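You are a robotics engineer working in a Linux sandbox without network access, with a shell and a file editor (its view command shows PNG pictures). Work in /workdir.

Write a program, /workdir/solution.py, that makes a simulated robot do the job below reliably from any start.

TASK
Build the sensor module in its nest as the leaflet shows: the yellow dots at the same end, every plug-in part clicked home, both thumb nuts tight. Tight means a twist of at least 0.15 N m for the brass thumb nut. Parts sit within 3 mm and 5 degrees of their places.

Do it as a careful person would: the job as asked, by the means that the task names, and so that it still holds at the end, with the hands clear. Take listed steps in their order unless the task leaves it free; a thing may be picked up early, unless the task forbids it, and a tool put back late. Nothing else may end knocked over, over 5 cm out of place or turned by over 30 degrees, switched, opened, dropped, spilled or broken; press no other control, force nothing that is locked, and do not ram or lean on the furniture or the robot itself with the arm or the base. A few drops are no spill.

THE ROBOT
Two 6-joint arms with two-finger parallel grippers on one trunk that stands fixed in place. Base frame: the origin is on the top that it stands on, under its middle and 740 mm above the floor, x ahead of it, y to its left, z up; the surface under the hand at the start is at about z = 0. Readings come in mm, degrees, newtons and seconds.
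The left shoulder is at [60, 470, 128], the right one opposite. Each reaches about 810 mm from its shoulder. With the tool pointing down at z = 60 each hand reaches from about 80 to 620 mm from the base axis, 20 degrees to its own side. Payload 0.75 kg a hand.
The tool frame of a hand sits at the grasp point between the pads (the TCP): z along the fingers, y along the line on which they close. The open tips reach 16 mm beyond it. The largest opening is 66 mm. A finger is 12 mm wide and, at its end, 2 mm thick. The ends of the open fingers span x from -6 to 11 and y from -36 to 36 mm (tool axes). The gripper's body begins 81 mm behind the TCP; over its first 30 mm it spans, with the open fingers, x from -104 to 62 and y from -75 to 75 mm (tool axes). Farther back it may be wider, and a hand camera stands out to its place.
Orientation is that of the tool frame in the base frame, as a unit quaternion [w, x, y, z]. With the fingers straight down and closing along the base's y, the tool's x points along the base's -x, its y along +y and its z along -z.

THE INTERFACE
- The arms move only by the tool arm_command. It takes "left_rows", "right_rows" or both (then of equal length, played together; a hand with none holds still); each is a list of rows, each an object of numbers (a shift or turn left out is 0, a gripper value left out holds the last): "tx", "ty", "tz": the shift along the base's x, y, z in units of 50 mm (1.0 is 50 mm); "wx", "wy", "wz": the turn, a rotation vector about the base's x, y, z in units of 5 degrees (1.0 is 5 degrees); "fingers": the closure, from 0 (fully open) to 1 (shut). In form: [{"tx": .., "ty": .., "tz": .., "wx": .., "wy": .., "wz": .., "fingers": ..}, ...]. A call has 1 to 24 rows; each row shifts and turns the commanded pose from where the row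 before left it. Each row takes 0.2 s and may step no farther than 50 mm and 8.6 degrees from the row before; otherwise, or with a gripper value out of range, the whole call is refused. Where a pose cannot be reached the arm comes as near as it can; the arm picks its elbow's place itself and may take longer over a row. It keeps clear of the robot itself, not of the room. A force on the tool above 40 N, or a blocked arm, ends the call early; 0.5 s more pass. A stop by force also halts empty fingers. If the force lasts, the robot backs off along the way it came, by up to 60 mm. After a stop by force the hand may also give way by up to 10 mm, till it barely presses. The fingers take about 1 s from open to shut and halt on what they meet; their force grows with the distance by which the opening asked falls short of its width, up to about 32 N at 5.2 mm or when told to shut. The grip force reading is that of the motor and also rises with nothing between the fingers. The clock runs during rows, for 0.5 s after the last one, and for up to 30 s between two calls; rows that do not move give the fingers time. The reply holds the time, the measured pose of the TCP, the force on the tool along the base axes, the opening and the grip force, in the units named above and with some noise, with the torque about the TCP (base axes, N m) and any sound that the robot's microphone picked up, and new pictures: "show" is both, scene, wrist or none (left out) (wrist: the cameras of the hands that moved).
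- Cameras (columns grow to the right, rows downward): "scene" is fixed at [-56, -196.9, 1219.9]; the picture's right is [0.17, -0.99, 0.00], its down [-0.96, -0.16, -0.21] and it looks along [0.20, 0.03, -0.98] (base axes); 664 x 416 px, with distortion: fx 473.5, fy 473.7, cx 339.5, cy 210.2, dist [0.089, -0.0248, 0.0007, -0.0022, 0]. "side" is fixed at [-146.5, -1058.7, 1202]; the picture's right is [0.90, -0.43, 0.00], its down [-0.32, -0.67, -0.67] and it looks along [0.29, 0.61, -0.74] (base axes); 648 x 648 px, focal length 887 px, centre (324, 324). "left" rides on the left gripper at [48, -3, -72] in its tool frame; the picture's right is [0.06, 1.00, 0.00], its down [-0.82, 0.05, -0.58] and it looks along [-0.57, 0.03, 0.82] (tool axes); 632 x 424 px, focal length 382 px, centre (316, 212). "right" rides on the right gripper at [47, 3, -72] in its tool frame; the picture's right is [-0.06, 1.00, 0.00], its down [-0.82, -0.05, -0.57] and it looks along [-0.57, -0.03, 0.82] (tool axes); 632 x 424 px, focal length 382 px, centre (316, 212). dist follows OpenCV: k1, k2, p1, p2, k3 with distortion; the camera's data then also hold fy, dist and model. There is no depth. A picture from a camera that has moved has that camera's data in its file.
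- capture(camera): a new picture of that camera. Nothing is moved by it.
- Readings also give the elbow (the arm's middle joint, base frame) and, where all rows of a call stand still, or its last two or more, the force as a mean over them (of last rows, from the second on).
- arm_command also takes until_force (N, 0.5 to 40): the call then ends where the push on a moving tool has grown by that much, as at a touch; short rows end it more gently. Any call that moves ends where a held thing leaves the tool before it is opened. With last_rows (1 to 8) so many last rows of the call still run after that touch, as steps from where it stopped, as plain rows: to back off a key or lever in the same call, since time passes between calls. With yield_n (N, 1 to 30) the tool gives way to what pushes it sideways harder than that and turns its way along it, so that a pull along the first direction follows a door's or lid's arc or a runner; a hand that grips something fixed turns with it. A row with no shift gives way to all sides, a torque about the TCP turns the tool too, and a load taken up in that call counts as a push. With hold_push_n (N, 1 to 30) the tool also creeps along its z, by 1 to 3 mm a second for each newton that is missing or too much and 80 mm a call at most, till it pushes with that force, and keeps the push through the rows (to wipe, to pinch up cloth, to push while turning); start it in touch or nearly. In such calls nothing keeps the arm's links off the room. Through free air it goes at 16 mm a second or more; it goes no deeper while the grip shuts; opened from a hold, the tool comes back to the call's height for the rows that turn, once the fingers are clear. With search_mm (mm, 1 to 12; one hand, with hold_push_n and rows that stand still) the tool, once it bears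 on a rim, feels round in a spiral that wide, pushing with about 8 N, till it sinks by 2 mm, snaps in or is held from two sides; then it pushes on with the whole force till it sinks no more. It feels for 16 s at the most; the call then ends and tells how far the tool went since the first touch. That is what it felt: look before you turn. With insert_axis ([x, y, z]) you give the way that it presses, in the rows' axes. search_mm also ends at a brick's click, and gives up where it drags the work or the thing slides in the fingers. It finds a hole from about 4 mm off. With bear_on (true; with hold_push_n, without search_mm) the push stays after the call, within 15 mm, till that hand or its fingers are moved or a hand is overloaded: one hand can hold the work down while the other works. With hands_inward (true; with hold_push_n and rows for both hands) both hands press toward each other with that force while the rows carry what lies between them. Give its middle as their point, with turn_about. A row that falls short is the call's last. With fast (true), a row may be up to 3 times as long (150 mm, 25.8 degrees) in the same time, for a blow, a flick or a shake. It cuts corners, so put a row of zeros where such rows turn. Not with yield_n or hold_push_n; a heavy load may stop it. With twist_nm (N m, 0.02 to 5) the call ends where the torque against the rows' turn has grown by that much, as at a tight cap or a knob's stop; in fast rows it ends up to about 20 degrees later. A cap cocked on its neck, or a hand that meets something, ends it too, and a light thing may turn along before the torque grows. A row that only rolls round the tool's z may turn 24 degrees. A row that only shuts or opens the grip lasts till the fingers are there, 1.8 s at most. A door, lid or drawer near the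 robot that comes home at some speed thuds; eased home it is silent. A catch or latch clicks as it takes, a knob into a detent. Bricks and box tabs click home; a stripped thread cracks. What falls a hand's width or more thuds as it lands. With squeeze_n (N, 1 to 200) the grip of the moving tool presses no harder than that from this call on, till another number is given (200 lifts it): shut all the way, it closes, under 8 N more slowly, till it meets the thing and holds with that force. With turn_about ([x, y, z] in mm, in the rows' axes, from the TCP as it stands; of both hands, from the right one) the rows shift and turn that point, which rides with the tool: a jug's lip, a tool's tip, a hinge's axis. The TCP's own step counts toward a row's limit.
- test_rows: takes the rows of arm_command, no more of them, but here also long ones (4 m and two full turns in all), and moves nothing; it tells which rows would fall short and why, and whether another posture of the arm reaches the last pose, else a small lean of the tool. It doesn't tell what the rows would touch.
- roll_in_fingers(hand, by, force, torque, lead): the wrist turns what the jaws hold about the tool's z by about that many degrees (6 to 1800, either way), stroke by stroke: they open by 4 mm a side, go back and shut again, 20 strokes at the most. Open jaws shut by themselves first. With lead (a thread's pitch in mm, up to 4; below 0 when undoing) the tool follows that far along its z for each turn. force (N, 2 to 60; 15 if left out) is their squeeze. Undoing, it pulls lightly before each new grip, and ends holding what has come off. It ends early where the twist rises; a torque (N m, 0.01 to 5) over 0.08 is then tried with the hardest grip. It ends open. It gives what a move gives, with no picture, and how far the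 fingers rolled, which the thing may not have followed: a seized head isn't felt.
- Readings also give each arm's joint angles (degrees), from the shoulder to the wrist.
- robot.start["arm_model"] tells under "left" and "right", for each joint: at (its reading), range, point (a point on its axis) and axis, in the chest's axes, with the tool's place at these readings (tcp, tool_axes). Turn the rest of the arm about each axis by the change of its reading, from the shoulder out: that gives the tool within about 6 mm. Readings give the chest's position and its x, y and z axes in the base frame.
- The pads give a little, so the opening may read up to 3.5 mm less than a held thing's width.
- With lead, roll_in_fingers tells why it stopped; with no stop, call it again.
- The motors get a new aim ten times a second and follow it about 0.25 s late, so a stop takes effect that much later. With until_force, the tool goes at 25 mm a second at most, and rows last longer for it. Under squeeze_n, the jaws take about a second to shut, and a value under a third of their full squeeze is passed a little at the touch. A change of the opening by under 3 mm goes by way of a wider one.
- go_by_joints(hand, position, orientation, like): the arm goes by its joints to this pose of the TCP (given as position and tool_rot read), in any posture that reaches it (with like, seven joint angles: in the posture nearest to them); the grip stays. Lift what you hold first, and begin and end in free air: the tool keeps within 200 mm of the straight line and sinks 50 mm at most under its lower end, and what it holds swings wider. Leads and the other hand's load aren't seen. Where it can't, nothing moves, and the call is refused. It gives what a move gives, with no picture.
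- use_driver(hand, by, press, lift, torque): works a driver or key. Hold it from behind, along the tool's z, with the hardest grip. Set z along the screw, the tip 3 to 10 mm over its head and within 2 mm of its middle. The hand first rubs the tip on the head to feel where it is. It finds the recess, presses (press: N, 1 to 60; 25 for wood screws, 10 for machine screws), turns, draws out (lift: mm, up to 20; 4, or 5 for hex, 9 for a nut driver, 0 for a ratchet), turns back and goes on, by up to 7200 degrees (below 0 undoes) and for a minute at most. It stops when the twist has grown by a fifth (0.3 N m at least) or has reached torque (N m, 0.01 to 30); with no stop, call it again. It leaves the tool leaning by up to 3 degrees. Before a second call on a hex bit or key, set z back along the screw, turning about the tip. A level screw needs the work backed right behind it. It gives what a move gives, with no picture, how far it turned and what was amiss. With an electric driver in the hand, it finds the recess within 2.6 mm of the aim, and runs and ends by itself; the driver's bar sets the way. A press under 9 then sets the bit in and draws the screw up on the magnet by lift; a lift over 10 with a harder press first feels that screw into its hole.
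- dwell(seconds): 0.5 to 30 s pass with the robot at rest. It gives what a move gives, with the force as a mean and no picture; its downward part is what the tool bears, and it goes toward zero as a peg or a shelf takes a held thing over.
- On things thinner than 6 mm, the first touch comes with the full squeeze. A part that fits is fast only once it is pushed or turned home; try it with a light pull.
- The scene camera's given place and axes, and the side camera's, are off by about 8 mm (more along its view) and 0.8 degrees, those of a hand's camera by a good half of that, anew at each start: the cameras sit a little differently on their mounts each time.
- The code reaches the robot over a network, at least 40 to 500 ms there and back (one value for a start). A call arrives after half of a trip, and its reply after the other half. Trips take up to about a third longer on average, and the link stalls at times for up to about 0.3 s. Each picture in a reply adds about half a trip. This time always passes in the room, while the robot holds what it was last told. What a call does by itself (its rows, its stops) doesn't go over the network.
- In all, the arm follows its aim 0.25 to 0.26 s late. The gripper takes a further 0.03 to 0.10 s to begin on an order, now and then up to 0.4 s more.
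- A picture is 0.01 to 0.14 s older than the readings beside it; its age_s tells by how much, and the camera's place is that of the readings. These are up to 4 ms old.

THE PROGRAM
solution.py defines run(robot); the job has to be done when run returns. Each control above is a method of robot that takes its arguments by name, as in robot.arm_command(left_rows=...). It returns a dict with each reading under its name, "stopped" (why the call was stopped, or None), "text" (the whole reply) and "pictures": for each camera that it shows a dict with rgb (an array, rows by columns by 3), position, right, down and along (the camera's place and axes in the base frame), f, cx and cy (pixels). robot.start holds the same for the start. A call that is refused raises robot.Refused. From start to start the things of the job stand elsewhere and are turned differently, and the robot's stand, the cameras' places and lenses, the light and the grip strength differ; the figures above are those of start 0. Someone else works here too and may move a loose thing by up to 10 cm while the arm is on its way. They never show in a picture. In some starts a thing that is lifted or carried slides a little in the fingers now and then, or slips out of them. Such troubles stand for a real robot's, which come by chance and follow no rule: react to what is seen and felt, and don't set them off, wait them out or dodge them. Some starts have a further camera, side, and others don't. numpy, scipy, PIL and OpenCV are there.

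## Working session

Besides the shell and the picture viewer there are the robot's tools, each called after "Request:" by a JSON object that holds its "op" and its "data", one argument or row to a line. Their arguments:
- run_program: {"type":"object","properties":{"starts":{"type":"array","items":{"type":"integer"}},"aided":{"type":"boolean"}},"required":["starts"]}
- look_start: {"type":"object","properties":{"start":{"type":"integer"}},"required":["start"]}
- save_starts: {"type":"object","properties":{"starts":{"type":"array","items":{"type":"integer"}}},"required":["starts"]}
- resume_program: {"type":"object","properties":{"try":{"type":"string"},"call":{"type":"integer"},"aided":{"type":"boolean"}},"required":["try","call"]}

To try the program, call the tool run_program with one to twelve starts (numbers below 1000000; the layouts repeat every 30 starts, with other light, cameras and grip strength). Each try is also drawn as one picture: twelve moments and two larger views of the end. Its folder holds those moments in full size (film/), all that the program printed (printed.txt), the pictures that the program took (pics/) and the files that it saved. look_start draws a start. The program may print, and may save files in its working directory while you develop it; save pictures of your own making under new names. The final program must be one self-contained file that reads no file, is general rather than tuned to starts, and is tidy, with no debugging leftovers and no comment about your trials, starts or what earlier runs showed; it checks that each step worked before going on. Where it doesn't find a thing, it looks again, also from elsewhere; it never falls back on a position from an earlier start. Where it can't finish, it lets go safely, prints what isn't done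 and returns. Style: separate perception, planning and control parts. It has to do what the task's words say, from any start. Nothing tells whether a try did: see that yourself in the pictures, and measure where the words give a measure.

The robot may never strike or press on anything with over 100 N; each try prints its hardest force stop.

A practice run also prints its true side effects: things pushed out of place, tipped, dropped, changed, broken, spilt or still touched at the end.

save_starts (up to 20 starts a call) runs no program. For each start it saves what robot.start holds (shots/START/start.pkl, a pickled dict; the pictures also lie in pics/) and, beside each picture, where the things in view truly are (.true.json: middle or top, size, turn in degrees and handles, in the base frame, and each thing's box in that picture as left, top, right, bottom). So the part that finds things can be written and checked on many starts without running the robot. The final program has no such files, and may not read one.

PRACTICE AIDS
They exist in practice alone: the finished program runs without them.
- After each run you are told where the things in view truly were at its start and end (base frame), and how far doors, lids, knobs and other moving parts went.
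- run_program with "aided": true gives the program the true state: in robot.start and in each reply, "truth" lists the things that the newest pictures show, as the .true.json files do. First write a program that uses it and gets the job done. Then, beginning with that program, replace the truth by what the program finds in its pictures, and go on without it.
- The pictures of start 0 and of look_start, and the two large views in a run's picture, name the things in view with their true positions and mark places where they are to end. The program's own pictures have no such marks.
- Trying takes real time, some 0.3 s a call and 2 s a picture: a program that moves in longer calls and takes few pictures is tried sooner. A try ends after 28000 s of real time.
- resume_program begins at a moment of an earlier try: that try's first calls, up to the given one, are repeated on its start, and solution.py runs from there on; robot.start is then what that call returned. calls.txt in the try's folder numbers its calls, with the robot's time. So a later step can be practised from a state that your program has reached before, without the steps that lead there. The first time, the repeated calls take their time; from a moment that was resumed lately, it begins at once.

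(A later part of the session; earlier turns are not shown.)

Request:
{"op": "run_program", "data": {
  "starts": [103,104,105,106,107,108,109,110,111,112,113,114]
}}

```text
start 103: the program ran to its end; ended at 1121 s after 482 calls; force stops 0; side effects: none; picture: runs/037_start103/film.png
truly, at the start (base frame, mm): circuit board middle [95.0, -150.0, 5.0], turned 11.0 degrees; clear cover middle [465.0, -288.0, 28.0], turned -68.0 degrees; spacer middle [347.0, 602.0, 7.0], turned 74.0 degrees; spacer middle [577.0, 403.0, 7.0], turned 95.0 degrees; spacer middle [374.0, 195.0, 7.0], turned -116.0 degrees; spacer middle [178.0, 551.0, 7.0], turned -77.0 degrees; terminal plug middle [261.0, 597.0, 12.0], turned -152.0 degrees; blade fuse middle [549.0, 480.0, 5.0], turned 143.0 degrees; blade fuse middle [384.0, 114.0, 5.0], turned -40.0 degrees; relay middle [371.0, 396.0, 24.0], turned -125.0 degrees; red sensor card middle [235.0, 346.0, 25.0], turned -91.0 degrees; blue sensor card middle [298.0, 495.0, 25.0], turned -91.0 degrees; yellow sensor card middle [237.0, 446.0, 25.0], turned -91.0 degrees; terminal plug middle [363.0, 440.0, 20.0], turned 59.0 degrees; brass thumb nut middle [440.0, 586.0, 8.0], turned -36.0 degrees; brass thumb nut middle [535.0, 420.0, 8.0], turned -94.0 degrees
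truly, at the end (base frame, mm): circuit board middle [271.0, 100.0, 47.0], turned -90.0 degrees; clear cover middle [270.0, 100.0, 55.0], turned -90.0 degrees; spacer middle [286.0, 183.0, 35.0], turned -11.0 degrees; spacer middle [256.0, 17.0, 35.0], turned -62.0 degrees; spacer middle [286.0, 17.0, 35.0], turned 162.0 degrees; spacer middle [256.0, 183.0, 35.0], turned 151.0 degrees; terminal plug middle [271.0, 34.0, 57.0], turned 90.0 degrees; blade fuse middle [271.0, 148.0, 58.0], turned -90.0 degrees; blade fuse middle [271.0, 129.0, 58.0], turned -90.0 degrees; relay middle [271.0, 110.0, 61.0], turned -90.0 degrees; red sensor card middle [271.0, 91.0, 62.0], turned -91.0 degrees; blue sensor card middle [271.0, 72.0, 61.0], turned 89.0 degrees; yellow sensor card middle [271.0, 53.0, 61.0], turned -90.0 degrees; terminal plug middle [272.0, 167.0, 57.0], turned -90.0 degrees; brass thumb nut middle [271.0, -31.0, 41.0], turned 107.0 degrees; brass thumb nut middle [271.0, 233.0, 41.0], turned -95.0 degrees
spacer: the spacer isn't where it was seen

start 104: the program ran to its end; ended at 1168 s after 461 calls; force stops 0; side effects: none; picture: runs/037_start104/film.png
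truly, at the start (base frame, mm): circuit board middle [138.0, -229.0, 17.0], turned -53.0 degrees; clear cover middle [451.0, -228.0, 28.0], turned 85.0 degrees; spacer middle [513.0, 581.0, 7.0], turned 121.0 degrees; spacer middle [112.0, 303.0, 7.0], turned 135.0 degrees; spacer middle [409.0, 405.0, 15.0], turned 18.0 degrees; spacer middle [452.0, 424.0, 7.0], turned 106.0 degrees; terminal plug middle [394.0, 439.0, 20.0], turned -54.0 degrees; blade fuse middle [351.0, 282.0, 5.0], turned -19.0 degrees; blade fuse middle [382.0, 516.0, 13.0], turned -30.0 degrees; relay middle [344.0, 576.0, 7.0], turned 65.0 degrees; red sensor card middle [240.0, 355.0, 25.0], turned -90.0 degrees; blue sensor card middle [300.0, 505.0, 25.0], turned -90.0 degrees; yellow sensor card middle [240.0, 455.0, 25.0], turned -90.0 degrees; terminal plug middle [294.0, 386.0, 20.0], turned -117.0 degrees; brass thumb nut middle [590.0, 441.0, 8.0], turned 98.0 degrees; brass thumb nut middle [439.0, 361.0, 12.0], turned 89.0 degrees
truly, at the end (base frame, mm): circuit board middle [270.0, 101.0, 47.0], turned -90.0 degrees; clear cover middle [270.0, 100.0, 55.0], turned -90.0 degrees; spacer middle [284.0, 18.0, 35.0], turned -36.0 degrees; spacer middle [285.0, 183.0, 35.0], turned -9.0 degrees; spacer middle [255.0, 18.0, 35.0], turned -23.0 degrees; terminal plug middle [270.0, 167.0, 57.0], turned 89.0 degrees; blade fuse middle [269.0, 148.0, 58.0], turned -90.0 degrees; blade fuse middle [270.0, 129.0, 58.0], turned -90.0 degrees; relay middle [270.0, 110.0, 62.0], turned -90.0 degrees; red sensor card middle [270.0, 91.0, 61.0], turned -91.0 degrees; blue sensor card middle [269.0, 72.0, 61.0], turned 89.0 degrees; yellow sensor card middle [269.0, 53.0, 62.0], turned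 89.0 degrees; terminal plug middle [269.0, 34.0, 57.0], turned 90.0 degrees; brass thumb nut middle [269.0, -31.0, 41.0], turned 75.0 degrees; brass thumb nut middle [271.0, 233.0, 41.0], turned -57.0 degrees; kit board middle [312.0, 431.0, 8.0], turned -90.0 degrees

start 105: the program ran to its end; ended at 1150 s after 498 calls; force stops 0; side effects: none; picture: runs/037_start105/film.png
truly, at the start (base frame, mm): circuit board middle [207.0, -520.0, 17.0], turned -121.0 degrees; clear cover middle [458.0, -472.0, 28.0], turned -54.0 degrees; spacer middle [183.0, 250.0, 7.0], turned 11.0 degrees; spacer middle [105.0, -25.0, 7.0], turned 133.0 degrees; spacer middle [153.0, 183.0, 7.0], turned 41.0 degrees; spacer middle [83.0, 310.0, 7.0], turned 60.0 degrees; terminal plug middle [349.0, 239.0, 15.0], turned 138.0 degrees; blade fuse middle [396.0, 216.0, 13.0], turned 135.0 degrees; blade fuse middle [419.0, 285.0, 13.0], turned 121.0 degrees; relay middle [382.0, 137.0, 24.0], turned 60.0 degrees; red sensor card middle [260.0, 164.0, 25.0], turned -91.0 degrees; blue sensor card middle [322.0, 313.0, 25.0], turned -91.0 degrees; yellow sensor card middle [261.0, 264.0, 25.0], turned -91.0 degrees; terminal plug middle [311.0, 104.0, 12.0], turned -131.0 degrees; brass thumb nut middle [421.0, 323.0, 16.0], turned -112.0 degrees; brass thumb nut middle [361.0, 72.0, 8.0], turned -50.0 degrees
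truly, at the end (base frame, mm): circuit board middle [270.0, -100.0, 47.0], turned -90.0 degrees; clear cover middle [270.0, -100.0, 55.0], turned 90.0 degrees; spacer middle [254.0, -182.0, 35.0], turned -99.0 degrees; spacer middle [284.0, -183.0, 35.0], turned 13.0 degrees; spacer middle [256.0, -16.0, 35.0], turned 142.0 degrees; terminal plug middle [270.0, -34.0, 57.0], turned 90.0 degrees; blade fuse middle [269.0, -72.0, 58.0], turned -90.0 degrees; blade fuse middle [269.0, -53.0, 58.0], turned -90.0 degrees; relay middle [269.0, -91.0, 61.0], turned -91.0 degrees; red sensor card middle [269.0, -110.0, 61.0], turned -90.0 degrees; blue sensor card middle [269.0, -129.0, 62.0], turned -91.0 degrees; yellow sensor card middle [269.0, -148.0, 62.0], turned 90.0 degrees; terminal plug middle [269.0, -167.0, 57.0], turned -89.0 degrees; brass thumb nut middle [269.0, -231.0, 41.0], turned -135.0 degrees; brass thumb nut middle [271.0, 33.0, 41.0], turned 130.0 degrees; board rest middle [214.0, -470.0, 7.0], turned -99.0 degrees
nut: the right arm stopped: stopped in row 22 (right hand): the held thing left the tool; the commanded pose is now the measured one

start 106: the program ran to its end; ended at 1096 s after 446 calls; force stops 0; side effects: none; picture: runs/037_start106/film.png
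truly, at the start (base frame, mm): circuit board middle [67.0, -265.0, 12.0], turned 173.0 degrees; clear cover middle [449.0, -338.0, 28.0], turned 176.0 degrees; spacer middle [106.0, 149.0, 7.0], turned 70.0 degrees; spacer middle [514.0, 318.0, 7.0], turned -44.0 degrees; spacer middle [178.0, 152.0, 7.0], turned -95.0 degrees; spacer middle [395.0, 157.0, 7.0], turned 84.0 degrees; terminal plug middle [295.0, 401.0, 20.0], turned 117.0 degrees; blade fuse middle [359.0, 354.0, 10.0], turned -173.0 degrees; blade fuse middle [104.0, 62.0, 5.0], turned 44.0 degrees; relay middle [364.0, 49.0, 16.0], turned -69.0 degrees; red sensor card middle [180.0, 258.0, 25.0], turned -83.0 degrees; blue sensor card middle [221.0, 414.0, 25.0], turned -83.0 degrees; yellow sensor card middle [168.0, 358.0, 25.0], turned -83.0 degrees; terminal plug middle [311.0, 349.0, 20.0], turned -49.0 degrees; brass thumb nut middle [505.0, 271.0, 8.0], turned 113.0 degrees; brass thumb nut middle [422.0, 243.0, 8.0], turned 96.0 degrees
truly, at the end (base frame, mm): circuit board middle [271.0, 0.0, 47.0], turned -90.0 degrees; clear cover middle [270.0, 0.0, 55.0], turned -91.0 degrees; spacer middle [255.0, -82.0, 35.0], turned -58.0 degrees; spacer middle [284.0, -82.0, 35.0], turned 76.0 degrees; spacer middle [256.0, 84.0, 35.0], turned -154.0 degrees; spacer middle [286.0, 83.0, 35.0], turned -37.0 degrees; terminal plug middle [270.0, -66.0, 58.0], turned -90.0 degrees; blade fuse middle [271.0, 48.0, 58.0], turned -90.0 degrees; blade fuse middle [270.0, 29.0, 58.0], turned -90.0 degrees; relay middle [271.0, 10.0, 61.0], turned 89.0 degrees; red sensor card middle [271.0, -9.0, 61.0], turned 89.0 degrees; blue sensor card middle [271.0, -28.0, 61.0], turned 89.0 degrees; yellow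 sensor card middle [270.0, -47.0, 61.0], turned 88.0 degrees; terminal plug middle [271.0, 66.0, 57.0], turned 89.0 degrees; brass thumb nut middle [271.0, 133.0, 41.0], turned 12.0 degrees; brass thumb nut middle [269.0, -131.0, 41.0], turned -110.0 degrees
nut: the nut has shifted too far in the fingers

start 107: the program ran to its end; ended at 1256 s after 523 calls; force stops 0; side effects: none; picture: runs/037_start107/film.png
truly, at the start (base frame, mm): circuit board middle [78.0, -281.0, 15.0], turned -24.0 degrees; clear cover middle [390.0, -314.0, 28.0], turned -90.0 degrees; spacer middle [392.0, -61.0, 7.0], turned 89.0 degrees; spacer middle [367.0, 271.0, 15.0], turned -70.0 degrees; spacer middle [142.0, -167.0, 7.0], turned 119.0 degrees; spacer middle [223.0, 172.0, 15.0], turned -22.0 degrees; terminal plug middle [347.0, 416.0, 12.0], turned 17.0 degrees; blade fuse middle [354.0, -74.0, 5.0], turned 107.0 degrees; blade fuse middle [179.0, 222.0, 7.0], turned 2.0 degrees; relay middle [446.0, 67.0, 16.0], turned -62.0 degrees; red sensor card middle [215.0, 141.0, 25.0], turned -92.0 degrees; blue sensor card middle [281.0, 288.0, 25.0], turned -92.0 degrees; yellow sensor card middle [219.0, 240.0, 25.0], turned -92.0 degrees; terminal plug middle [277.0, 188.0, 21.0], turned -92.0 degrees; brass thumb nut middle [463.0, 257.0, 8.0], turned 118.0 degrees; brass thumb nut middle [353.0, 126.0, 16.0], turned 90.0 degrees
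truly, at the end (base frame, mm): circuit board middle [270.0, -100.0, 47.0], turned -90.0 degrees; clear cover middle [270.0, -100.0, 56.0], turned 90.0 degrees; spacer middle [286.0, -16.0, 35.0], turned -13.0 degrees; spacer middle [255.0, -182.0, 35.0], turned 179.0 degrees; spacer middle [256.0, -16.0, 35.0], turned 34.0 degrees; terminal plug middle [270.0, -166.0, 57.0], turned -90.0 degrees; blade fuse middle [270.0, -52.0, 58.0], turned -90.0 degrees; blade fuse middle [270.0, -71.0, 58.0], turned -90.0 degrees; relay middle [271.0, -90.0, 61.0], turned -91.0 degrees; red sensor card middle [270.0, -109.0, 61.0], turned 89.0 degrees; blue sensor card middle [270.0, -128.0, 61.0], turned -90.0 degrees; yellow sensor card middle [270.0, -147.0, 61.0], turned -90.0 degrees; terminal plug middle [271.0, -33.0, 58.0], turned -90.0 degrees; brass thumb nut middle [270.0, -231.0, 41.0], turned 179.0 degrees; brass thumb nut middle [271.0, 33.0, 41.0], turned 12.0 degrees; board rest middle [146.0, -340.0, 7.0], turned -80.0 degrees
fuse: the fuse isn't where it was seen

start 108: the program ran to its end; ended at 1269 s after 463 calls; force stops 0; side effects: none; picture: runs/037_start108/film.png
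truly, at the start (base frame, mm): circuit board middle [236.0, -441.0, 15.0], turned -113.0 degrees; clear cover middle [459.0, -518.0, 28.0], turned 74.0 degrees; spacer middle [178.0, 219.0, 7.0], turned 62.0 degrees; spacer middle [403.0, 294.0, 15.0], turned 168.0 degrees; spacer middle [427.0, 45.0, 7.0], turned 76.0 degrees; spacer middle [413.0, -104.0, 7.0], turned -67.0 degrees; terminal plug middle [325.0, 229.0, 20.0], turned 36.0 degrees; blade fuse middle [415.0, 143.0, 13.0], turned -157.0 degrees; blade fuse middle [108.0, -27.0, 5.0], turned 42.0 degrees; relay middle [507.0, 312.0, 16.0], turned -41.0 degrees; red sensor card middle [241.0, 145.0, 25.0], turned -90.0 degrees; blue sensor card middle [301.0, 295.0, 25.0], turned -90.0 degrees; yellow sensor card middle [241.0, 245.0, 25.0], turned -90.0 degrees; terminal plug middle [377.0, 76.0, 14.0], turned -11.0 degrees; brass thumb nut middle [560.0, 206.0, 8.0], turned -180.0 degrees; brass thumb nut middle [467.0, 183.0, 8.0], turned -115.0 degrees
truly, at the end (base frame, mm): circuit board middle [270.0, -99.0, 47.0], turned -90.0 degrees; clear cover middle [271.0, -100.0, 55.0], turned -90.0 degrees; spacer middle [256.0, -16.0, 35.0], turned -54.0 degrees; spacer middle [255.0, -182.0, 35.0], turned 76.0 degrees; spacer middle [286.0, -17.0, 35.0], turned -99.0 degrees; spacer middle [285.0, -182.0, 35.0], turned 145.0 degrees; terminal plug middle [270.0, -165.0, 57.0], turned -90.0 degrees; blade fuse middle [270.0, -51.0, 58.0], turned -90.0 degrees; blade fuse middle [270.0, -70.0, 58.0], turned -90.0 degrees; relay middle [270.0, -89.0, 62.0], turned -90.0 degrees; red sensor card middle [270.0, -108.0, 61.0], turned -90.0 degrees; blue sensor card middle [270.0, -127.0, 61.0],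 turned -90.0 degrees; yellow sensor card middle [270.0, -146.0, 61.0], turned 90.0 degrees; terminal plug middle [270.0, -32.0, 58.0], turned -90.0 degrees; brass thumb nut middle [270.0, -231.0, 41.0], turned -158.0 degrees; brass thumb nut middle [271.0, 33.0, 41.0], turned 126.0 degrees

start 109: the program ran to its end; ended at 1210 s after 478 calls; force stops 0; side effects: none; picture: runs/037_start109/film.png
truly, at the start (base frame, mm): circuit board middle [195.0, -278.0, 10.0], turned 44.0 degrees; clear cover middle [424.0, -334.0, 28.0], turned -97.0 degrees; spacer middle [395.0, 101.0, 7.0], turned 18.0 degrees; spacer middle [183.0, 83.0, 7.0], turned -51.0 degrees; spacer middle [391.0, 150.0, 7.0], turned -68.0 degrees; spacer middle [89.0, 291.0, 7.0], turned -46.0 degrees; terminal plug middle [300.0, 355.0, 21.0], turned -90.0 degrees; blade fuse middle [337.0, 496.0, 5.0], turned 173.0 degrees; blade fuse middle [465.0, 496.0, 5.0], turned -130.0 degrees; relay middle [226.0, 477.0, 16.0], turned 138.0 degrees; red sensor card middle [240.0, 255.0, 25.0], turned -90.0 degrees; blue sensor card middle [300.0, 405.0, 25.0], turned -90.0 degrees; yellow sensor card middle [240.0, 355.0, 25.0], turned -90.0 degrees; terminal plug middle [324.0, 265.0, 20.0], turned -114.0 degrees; brass thumb nut middle [348.0, 448.0, 11.0], turned 163.0 degrees; brass thumb nut middle [506.0, 302.0, 8.0], turned 122.0 degrees
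truly, at the end (base frame, mm): circuit board middle [270.0, 1.0, 47.0], turned -90.0 degrees; clear cover middle [270.0, 0.0, 55.0], turned 90.0 degrees; spacer middle [256.0, -82.0, 35.0], turned 120.0 degrees; spacer middle [256.0, 83.0, 35.0], turned 143.0 degrees; spacer middle [286.0, 83.0, 35.0], turned -2.0 degrees; spacer middle [286.0, -82.0, 35.0], turned 118.0 degrees; terminal plug middle [270.0, -66.0, 57.0], turned 90.0 degrees; blade fuse middle [270.0, 29.0, 58.0], turned -90.0 degrees; blade fuse middle [270.0, 48.0, 58.0], turned -90.0 degrees; relay middle [270.0, 10.0, 61.0], turned -90.0 degrees; red sensor card middle [270.0, -9.0, 61.0], turned 90.0 degrees; blue sensor card middle [270.0, -28.0, 61.0], turned 90.0 degrees; yellow sensor card middle [270.0, -47.0, 62.0], turned 90.0 degrees; terminal plug middle [270.0, 67.0, 57.0], turned 90.0 degrees; brass thumb nut middle [271.0, 133.0, 41.0], turned -103.0 degrees; brass thumb nut middle [271.0, -131.0, 41.0], turned -10.0 degrees
spacer: the spacer isn't where it was seen

start 110: the program ran to its end; ended at 1219 s after 487 calls; force stops 0; side effects: none; picture: runs/037_start110/film.png
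truly, at the start (base frame, mm): circuit board middle [320.0, -208.0, 8.0], turned -65.0 degrees; clear cover middle [431.0, -488.0, 28.0], turned 59.0 degrees; spacer middle [137.0, 128.0, 15.0], turned -91.0 degrees; spacer middle [64.0, 90.0, 7.0], turned -136.0 degrees; spacer middle [385.0, -11.0, 7.0], turned -13.0 degrees; spacer middle [338.0, 12.0, 7.0], turned 38.0 degrees; terminal plug middle [221.0, 295.0, 20.0], turned -19.0 degrees; blade fuse middle [269.0, 331.0, 13.0], turned -78.0 degrees; blade fuse middle [144.0, 367.0, 5.0], turned -172.0 degrees; relay middle [343.0, 109.0, 16.0], turned -13.0 degrees; red sensor card middle [116.0, 160.0, 25.0], turned -94.0 degrees; blue sensor card middle [186.0, 306.0, 25.0], turned -94.0 degrees; yellow sensor card middle [123.0, 260.0, 25.0], turned -94.0 degrees; terminal plug middle [221.0, 173.0, 20.0], turned -54.0 degrees; brass thumb nut middle [496.0, 184.0, 8.0], turned -19.0 degrees; brass thumb nut middle [324.0, 63.0, 8.0], turned 0.0 degrees
truly, at the end (base frame, mm): circuit board middle [220.0, -150.0, 47.0], turned -90.0 degrees; clear cover middle [220.0, -150.0, 55.0], turned -90.0 degrees; spacer middle [205.0, -232.0, 35.0], turned 79.0 degrees; spacer middle [235.0, -232.0, 35.0], turned 45.0 degrees; spacer middle [206.0, -67.0, 35.0], turned 55.0 degrees; spacer middle [236.0, -67.0, 35.0], turned -175.0 degrees; terminal plug middle [220.0, -83.0, 57.0], turned 90.0 degrees; blade fuse middle [220.0, -102.0, 58.0], turned -90.0 degrees; blade fuse middle [220.0, -121.0, 58.0], turned -90.0 degrees; relay middle [220.0, -140.0, 61.0], turned -90.0 degrees; red sensor card middle [220.0, -159.0, 61.0], turned 89.0 degrees; blue sensor card middle [220.0, -178.0, 62.0], turned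 90.0 degrees; yellow sensor card middle [220.0, -197.0, 61.0], turned 90.0 degrees; terminal plug middle [220.0, -216.0, 57.0], turned -90.0 degrees; brass thumb nut middle [221.0, -281.0, 41.0], turned 4.0 degrees; brass thumb nut middle [221.0, -17.0, 41.0], turned 92.0 degrees
nut: the right arm stopped: stopped in row 22 (right hand): the held thing left the tool; the commanded pose is now the measured one

start 111: the program ran to its end; ended at 1212 s after 451 calls; force stops 1, the hardest at 40 N; side effects: none; picture: runs/037_start111/film.png
truly, at the start (base frame, mm): circuit board middle [173.0, -326.0, 7.0], turned 170.0 degrees; clear cover middle [400.0, -236.0, 28.0], turned -76.0 degrees; spacer middle [103.0, 316.0, 7.0], turned -108.0 degrees; spacer middle [350.0, 488.0, 7.0], turned 86.0 degrees; spacer middle [103.0, 39.0, 7.0], turned 95.0 degrees; spacer middle [274.0, 240.0, 15.0], turned -175.0 degrees; terminal plug middle [190.0, 351.0, 12.0], turned -93.0 degrees; blade fuse middle [322.0, 451.0, 7.0], turned -79.0 degrees; blade fuse middle [517.0, 308.0, 5.0], turned -109.0 degrees; relay middle [343.0, 298.0, 24.0], turned 78.0 degrees; red sensor card middle [240.0, 255.0, 25.0], turned -90.0 degrees; blue sensor card middle [300.0, 405.0, 25.0], turned -90.0 degrees; yellow sensor card middle [240.0, 355.0, 25.0], turned -90.0 degrees; terminal plug middle [190.0, 219.0, 12.0], turned -116.0 degrees; brass thumb nut middle [403.0, 415.0, 16.0], turned 105.0 degrees; brass thumb nut middle [388.0, 238.0, 16.0], turned -153.0 degrees
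truly, at the end (base frame, mm): circuit board middle [270.0, 1.0, 47.0], turned -90.0 degrees; clear cover middle [269.0, 0.0, 55.0], turned 90.0 degrees; spacer middle [255.0, -82.0, 35.0], turned 40.0 degrees; spacer middle [285.0, -82.0, 35.0], turned -46.0 degrees; spacer middle [255.0, 84.0, 35.0], turned -56.0 degrees; spacer middle [285.0, 83.0, 35.0], turned 86.0 degrees; terminal plug middle [271.0, 68.0, 57.0], turned 89.0 degrees; blade fuse middle [270.0, 30.0, 58.0], turned -90.0 degrees; blade fuse middle [270.0, 49.0, 58.0], turned -90.0 degrees; relay middle [270.0, 11.0, 61.0], turned 90.0 degrees; red sensor card middle [270.0, -8.0, 62.0], turned 90.0 degrees; blue sensor card middle [270.0, -27.0, 61.0], turned 89.0 degrees; yellow sensor card middle [270.0, -46.0, 61.0], turned 90.0 degrees; terminal plug middle [270.0, -66.0, 57.0], turned -90.0 degrees; brass thumb nut middle [271.0, 133.0, 41.0], turned 14.0 degrees; brass thumb nut middle [269.0, -131.0, 41.0], turned -112.0 degrees
nut: the left arm stopped: stopped in row 7 (left hand): the held thing left the tool; the commanded pose is now the measured one
nut: the left arm stopped: stopped in row 6 (left hand): the force on the tool passed its limit at 40 N (the readings are from after the stop); the commanded pose is now the measured one

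start 112: the program ran to its end; ended at 1183 s after 506 calls; force stops 0; side effects: none; picture: runs/037_start112/film.png
truly, at the start (base frame, mm): circuit board middle [303.0, -369.0, 12.0], turned -87.0 degrees; clear cover middle [386.0, -552.0, 28.0], turned 94.0 degrees; spacer middle [262.0, 127.0, 7.0], turned 153.0 degrees; spacer middle [52.0, 216.0, 7.0], turned 69.0 degrees; spacer middle [287.0, 173.0, 15.0], turned -93.0 degrees; spacer middle [365.0, 361.0, 15.0], turned -158.0 degrees; terminal plug middle [257.0, 269.0, 20.0], turned -37.0 degrees; blade fuse middle [382.0, 100.0, 5.0], turned -90.0 degrees; blade fuse middle [101.0, 318.0, 5.0], turned -149.0 degrees; relay middle [501.0, 222.0, 16.0], turned 108.0 degrees; red sensor card middle [215.0, 193.0, 25.0], turned -90.0 degrees; blue sensor card middle [276.0, 343.0, 25.0], turned -90.0 degrees; yellow sensor card middle [215.0, 293.0, 25.0], turned -90.0 degrees; terminal plug middle [319.0, 123.0, 14.0], turned -168.0 degrees; brass thumb nut middle [333.0, 215.0, 16.0], turned -131.0 degrees; brass thumb nut middle [489.0, 156.0, 8.0], turned -22.0 degrees
truly, at the end (base frame, mm): circuit board middle [269.0, -101.0, 47.0], turned -90.0 degrees; clear cover middle [269.0, -101.0, 56.0], turned -90.0 degrees; spacer middle [255.0, -183.0, 35.0], turned 149.0 degrees; spacer middle [285.0, -18.0, 35.0], turned 176.0 degrees; spacer middle [284.0, -183.0, 35.0], turned 160.0 degrees; spacer middle [255.0, -17.0, 35.0], turned -25.0 degrees; terminal plug middle [269.0, -167.0, 57.0], turned 90.0 degrees; blade fuse middle [269.0, -72.0, 58.0], turned -90.0 degrees; blade fuse middle [270.0, -53.0, 58.0], turned -90.0 degrees; relay middle [270.0, -91.0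, 61.0], turned -90.0 degrees; red sensor card middle [270.0, -110.0, 61.0], turned 90.0 degrees; blue sensor card middle [269.0, -129.0, 61.0], turned 89.0 degrees; yellow sensor card middle [269.0, -148.0, 61.0], turned 88.0 degrees; terminal plug middle [270.0, -34.0, 57.0], turned 89.0 degrees; brass thumb nut middle [271.0, 32.0, 41.0], turned -27.0 degrees; brass thumb nut middle [269.0, -232.0, 41.0], turned -114.0 degrees
fuse: the left arm stopped: out of reach

start 113: the program ran to its end; ended at 1095 s after 459 calls; force stops 0; side effects: none; picture: runs/037_start113/film.png
truly, at the start (base frame, mm): circuit board middle [141.0, -271.0, 5.0], turned 138.0 degrees; clear cover middle [497.0, -274.0, 28.0], turned 172.0 degrees; spacer middle [51.0, 150.0, 7.0], turned -140.0 degrees; spacer middle [161.0, 350.0, 7.0], turned 148.0 degrees; spacer middle [400.0, -24.0, 7.0], turned -42.0 degrees; spacer middle [376.0, 28.0, 7.0], turned -45.0 degrees; terminal plug middle [314.0, 471.0, 14.0], turned 1.0 degrees; blade fuse middle [360.0, 136.0, 5.0], turned -13.0 degrees; blade fuse middle [392.0, 412.0, 13.0], turned 0.0 degrees; relay middle [124.0, 229.0, 16.0], turned 27.0 degrees; red sensor card middle [240.0, 255.0, 25.0], turned -90.0 degrees; blue sensor card middle [300.0, 405.0, 25.0], turned -90.0 degrees; yellow sensor card middle [240.0, 355.0, 25.0], turned -90.0 degrees; terminal plug middle [291.0, 285.0, 20.0], turned 171.0 degrees; brass thumb nut middle [265.0, 489.0, 8.0], turned 88.0 degrees; brass thumb nut middle [572.0, 334.0, 8.0], turned -159.0 degrees
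truly, at the end (base frame, mm): circuit board middle [270.0, 1.0, 47.0], turned -90.0 degrees; clear cover middle [269.0, 0.0, 55.0], turned -90.0 degrees; spacer middle [284.0, -83.0, 35.0], turned 91.0 degrees; spacer middle [255.0, -83.0, 35.0], turned -97.0 degrees; spacer middle [285.0, 83.0, 35.0], turned 142.0 degrees; spacer middle [256.0, 83.0, 35.0], turned -130.0 degrees; terminal plug middle [270.0, 67.0, 57.0], turned -91.0 degrees; blade fuse middle [269.0, 48.0, 58.0], turned -90.0 degrees; blade fuse middle [269.0, 29.0, 58.0], turned -90.0 degrees; relay middle [270.0, 10.0, 61.0], turned 90.0 degrees; red sensor card middle [269.0, -9.0, 61.0], turned 89.0 degrees; blue sensor card middle [269.0, -28.0, 61.0], turned 89.0 degrees; yellow sensor card middle [269.0, -47.0, 62.0], turned 89.0 degrees; terminal plug middle [269.0, -66.0, 57.0], turned 90.0 degrees; brass thumb nut middle [271.0, 133.0, 41.0], turned -14.0 degrees; brass thumb nut middle [269.0, -131.0, 41.0], turned 86.0 degrees
nut: the left arm stopped: stopped in row 22 (left hand): the held thing left the tool; the commanded pose is now the measured one

start 114: the program ran to its end; ended at 1129 s after 475 calls; force stops 0; side effects: none; picture: runs/037_start114/film.png
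truly, at the start (base frame, mm): circuit board middle [96.0, -189.0, 5.0], turned -107.0 degrees; clear cover middle [447.0, -504.0, 28.0], turned -45.0 degrees; spacer middle [188.0, 113.0, 15.0], turned 107.0 degrees; spacer middle [149.0, 61.0, 7.0], turned -146.0 degrees; spacer middle [400.0, -97.0, 7.0], turned 121.0 degrees; spacer middle [74.0, -41.0, 7.0], turned -5.0 degrees; terminal plug middle [178.0, 207.0, 20.0], turned 107.0 degrees; blade fuse middle [493.0, 208.0, 5.0], turned 20.0 degrees; blade fuse middle [357.0, -137.0, 5.0], turned -72.0 degrees; relay middle [396.0, 209.0, 7.0], turned 167.0 degrees; red sensor card middle [186.0, 141.0, 25.0], turned -80.0 degrees; blue sensor card middle [218.0, 300.0, 25.0], turned -80.0 degrees; yellow sensor card middle [168.0, 240.0, 25.0], turned -80.0 degrees; terminal plug middle [236.0, 201.0, 21.0], turned -80.0 degrees; brass thumb nut middle [280.0, 275.0, 16.0], turned -110.0 degrees; brass thumb nut middle [318.0, -1.0, 8.0], turned -168.0 degrees
truly, at the end (base frame, mm): circuit board middle [219.0, -149.0, 47.0], turned -90.0 degrees; clear cover middle [220.0, -150.0, 56.0], turned 90.0 degrees; spacer middle [235.0, -67.0, 35.0], turned 126.0 degrees; spacer middle [206.0, -67.0, 35.0], turned 80.0 degrees; spacer middle [204.0, -232.0, 35.0], turned -12.0 degrees; spacer middle [234.0, -233.0, 35.0], turned -115.0 degrees; terminal plug middle [219.0, -216.0, 57.0], turned -90.0 degrees; blade fuse middle [219.0, -102.0, 58.0], turned -90.0 degrees; blade fuse middle [219.0, -121.0, 58.0], turned -90.0 degrees; relay middle [219.0, -140.0, 61.0], turned 90.0 degrees; red sensor card middle [219.0, -159.0, 61.0], turned -91.0 degrees; blue sensor card middle [219.0, -178.0, 61.0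], turned 90.0 degrees; yellow sensor card middle [219.0, -197.0, 61.0], turned -90.0 degrees; terminal plug middle [220.0, -83.0, 57.0], turned 90.0 degrees; brass thumb nut middle [221.0, -17.0, 41.0], turned 60.0 degrees; brass thumb nut middle [219.0, -281.0, 41.0], turned -10.0 degrees
red card: the red card has shifted too far in the fingers
```

```bash
cd /workdir && cmp solution.py bak/solution_src12_plain.py && echo same && ls runs/037_start103 && ls runs/037_start103/film && tail -25 runs/037_start103/calls.txt | cut -c1-260
```

```text
same
calls.txt
film
film.png
pics
printed.txt
solution.py
00_0s.png
01_34s.png
02_81s.png
03_130s.png
04_186s.png
05_263s.png
06_371s.png
07_516s.png
08_670s.png
09_833s.png
10_980s.png
11_1121s.png
458 1066.0 s arm_command
459 1072.7 s arm_command
460 1075.4 s arm_command
461 1077.5 s arm_command
462 1081.1 s arm_command
463 1084.2 s arm_command
464 1087.3 s arm_command
465 1090.8 s arm_command
466 1091.9 s arm_command
467 1093.6 s arm_command
468 1094.5 s go_by_joints
469 1096.2 s arm_command
470 1097.5 s arm_command
471 1098.6 s arm_command
472 1099.7 s arm_command
473 1100.9 s arm_command
474 1103.0 s arm_command
475 1105.0 s arm_command
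476 1108.0 s arm_command
477 1112.0 s arm_command
478 1113.1 s arm_command
479 1114.8 s arm_command
480 1115.7 s go_by_joints
481 1116.8 s arm_command
482 1121.2 s arm_command
```

View /workdir/runs/037_start105/film.png

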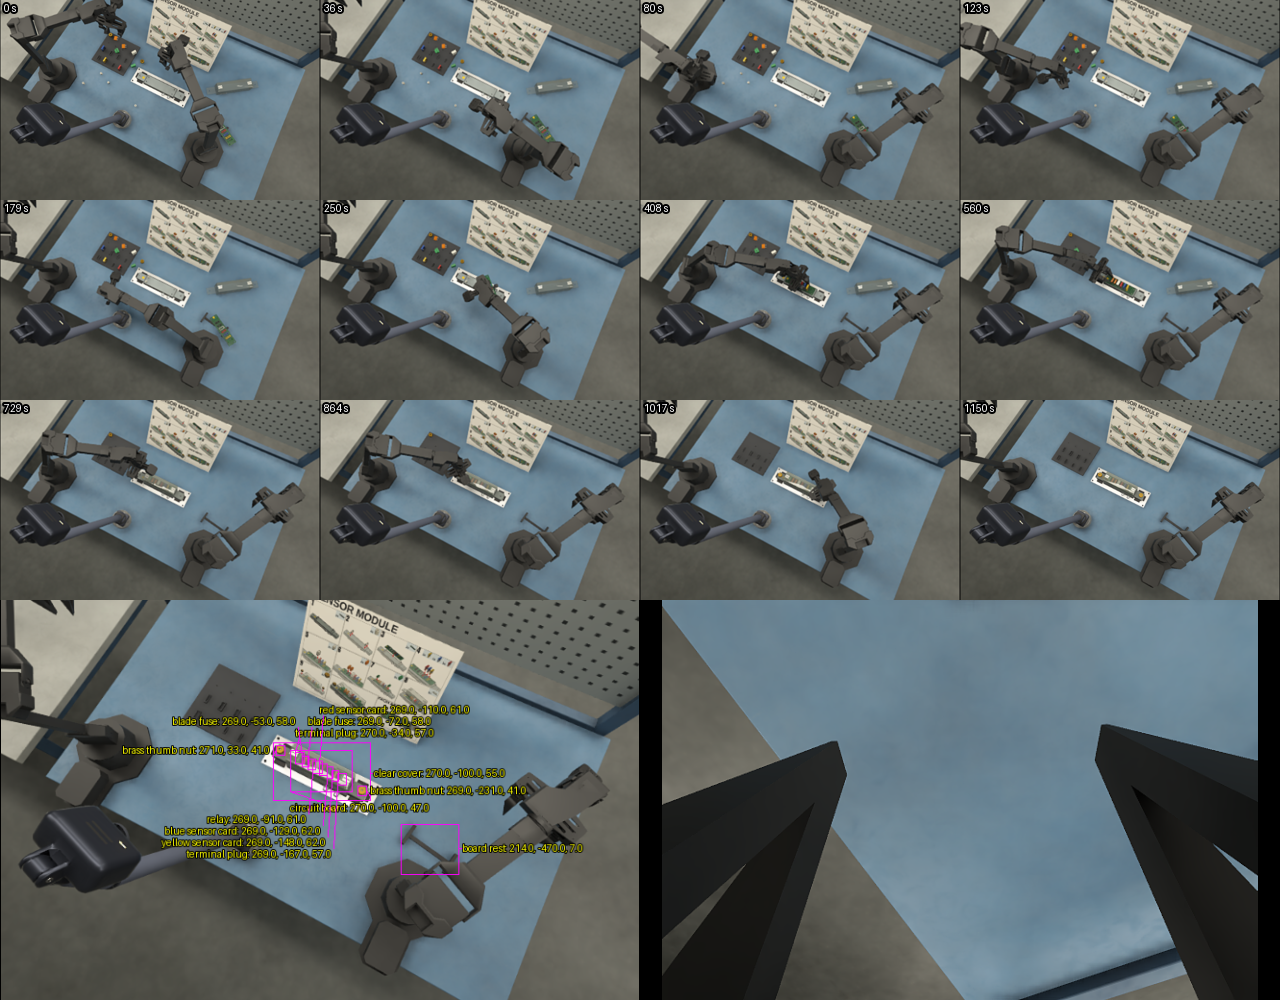

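```bash
cd /workdir; ls *.png *.jpg 2>/dev/null | head -40; ls runs/037_start105/pics | head -20; ls runs/037_start105/pics | wc -l
```

```text
000_left.json
000_left.png
000_right.json
000_right.png
000_scene.json
000_scene.png
000_side.json
000_side.png
007_left.json
007_left.png
008_left.json
008_left.png
009_left.json
009_left.png
011_left.json
011_left.png
012_left.json
012_left.png
013_left.json
013_left.png
320
```

```bash
cd /workdir && ls; ls /tmp/*.png /tmp/*.jpg 2>/dev/null | head -60; python3 -c "
from PIL import Image
im=Image.open('runs/037_start105/film/11_'+__import__('os').listdir('runs/037_start105/film')[0].split('_')[0][:0]+[f for f in __import__('os').listdir('runs/037_start105/film') if f.startswith('11_')][0][3:]); print(im.size)
"
```

```text
bak
dev
mk.sh
mont.py
pics
runs
shots
solution.py
src
start0
truth.py
/tmp/a.png
/tmp/m.png
(640, 400)
```

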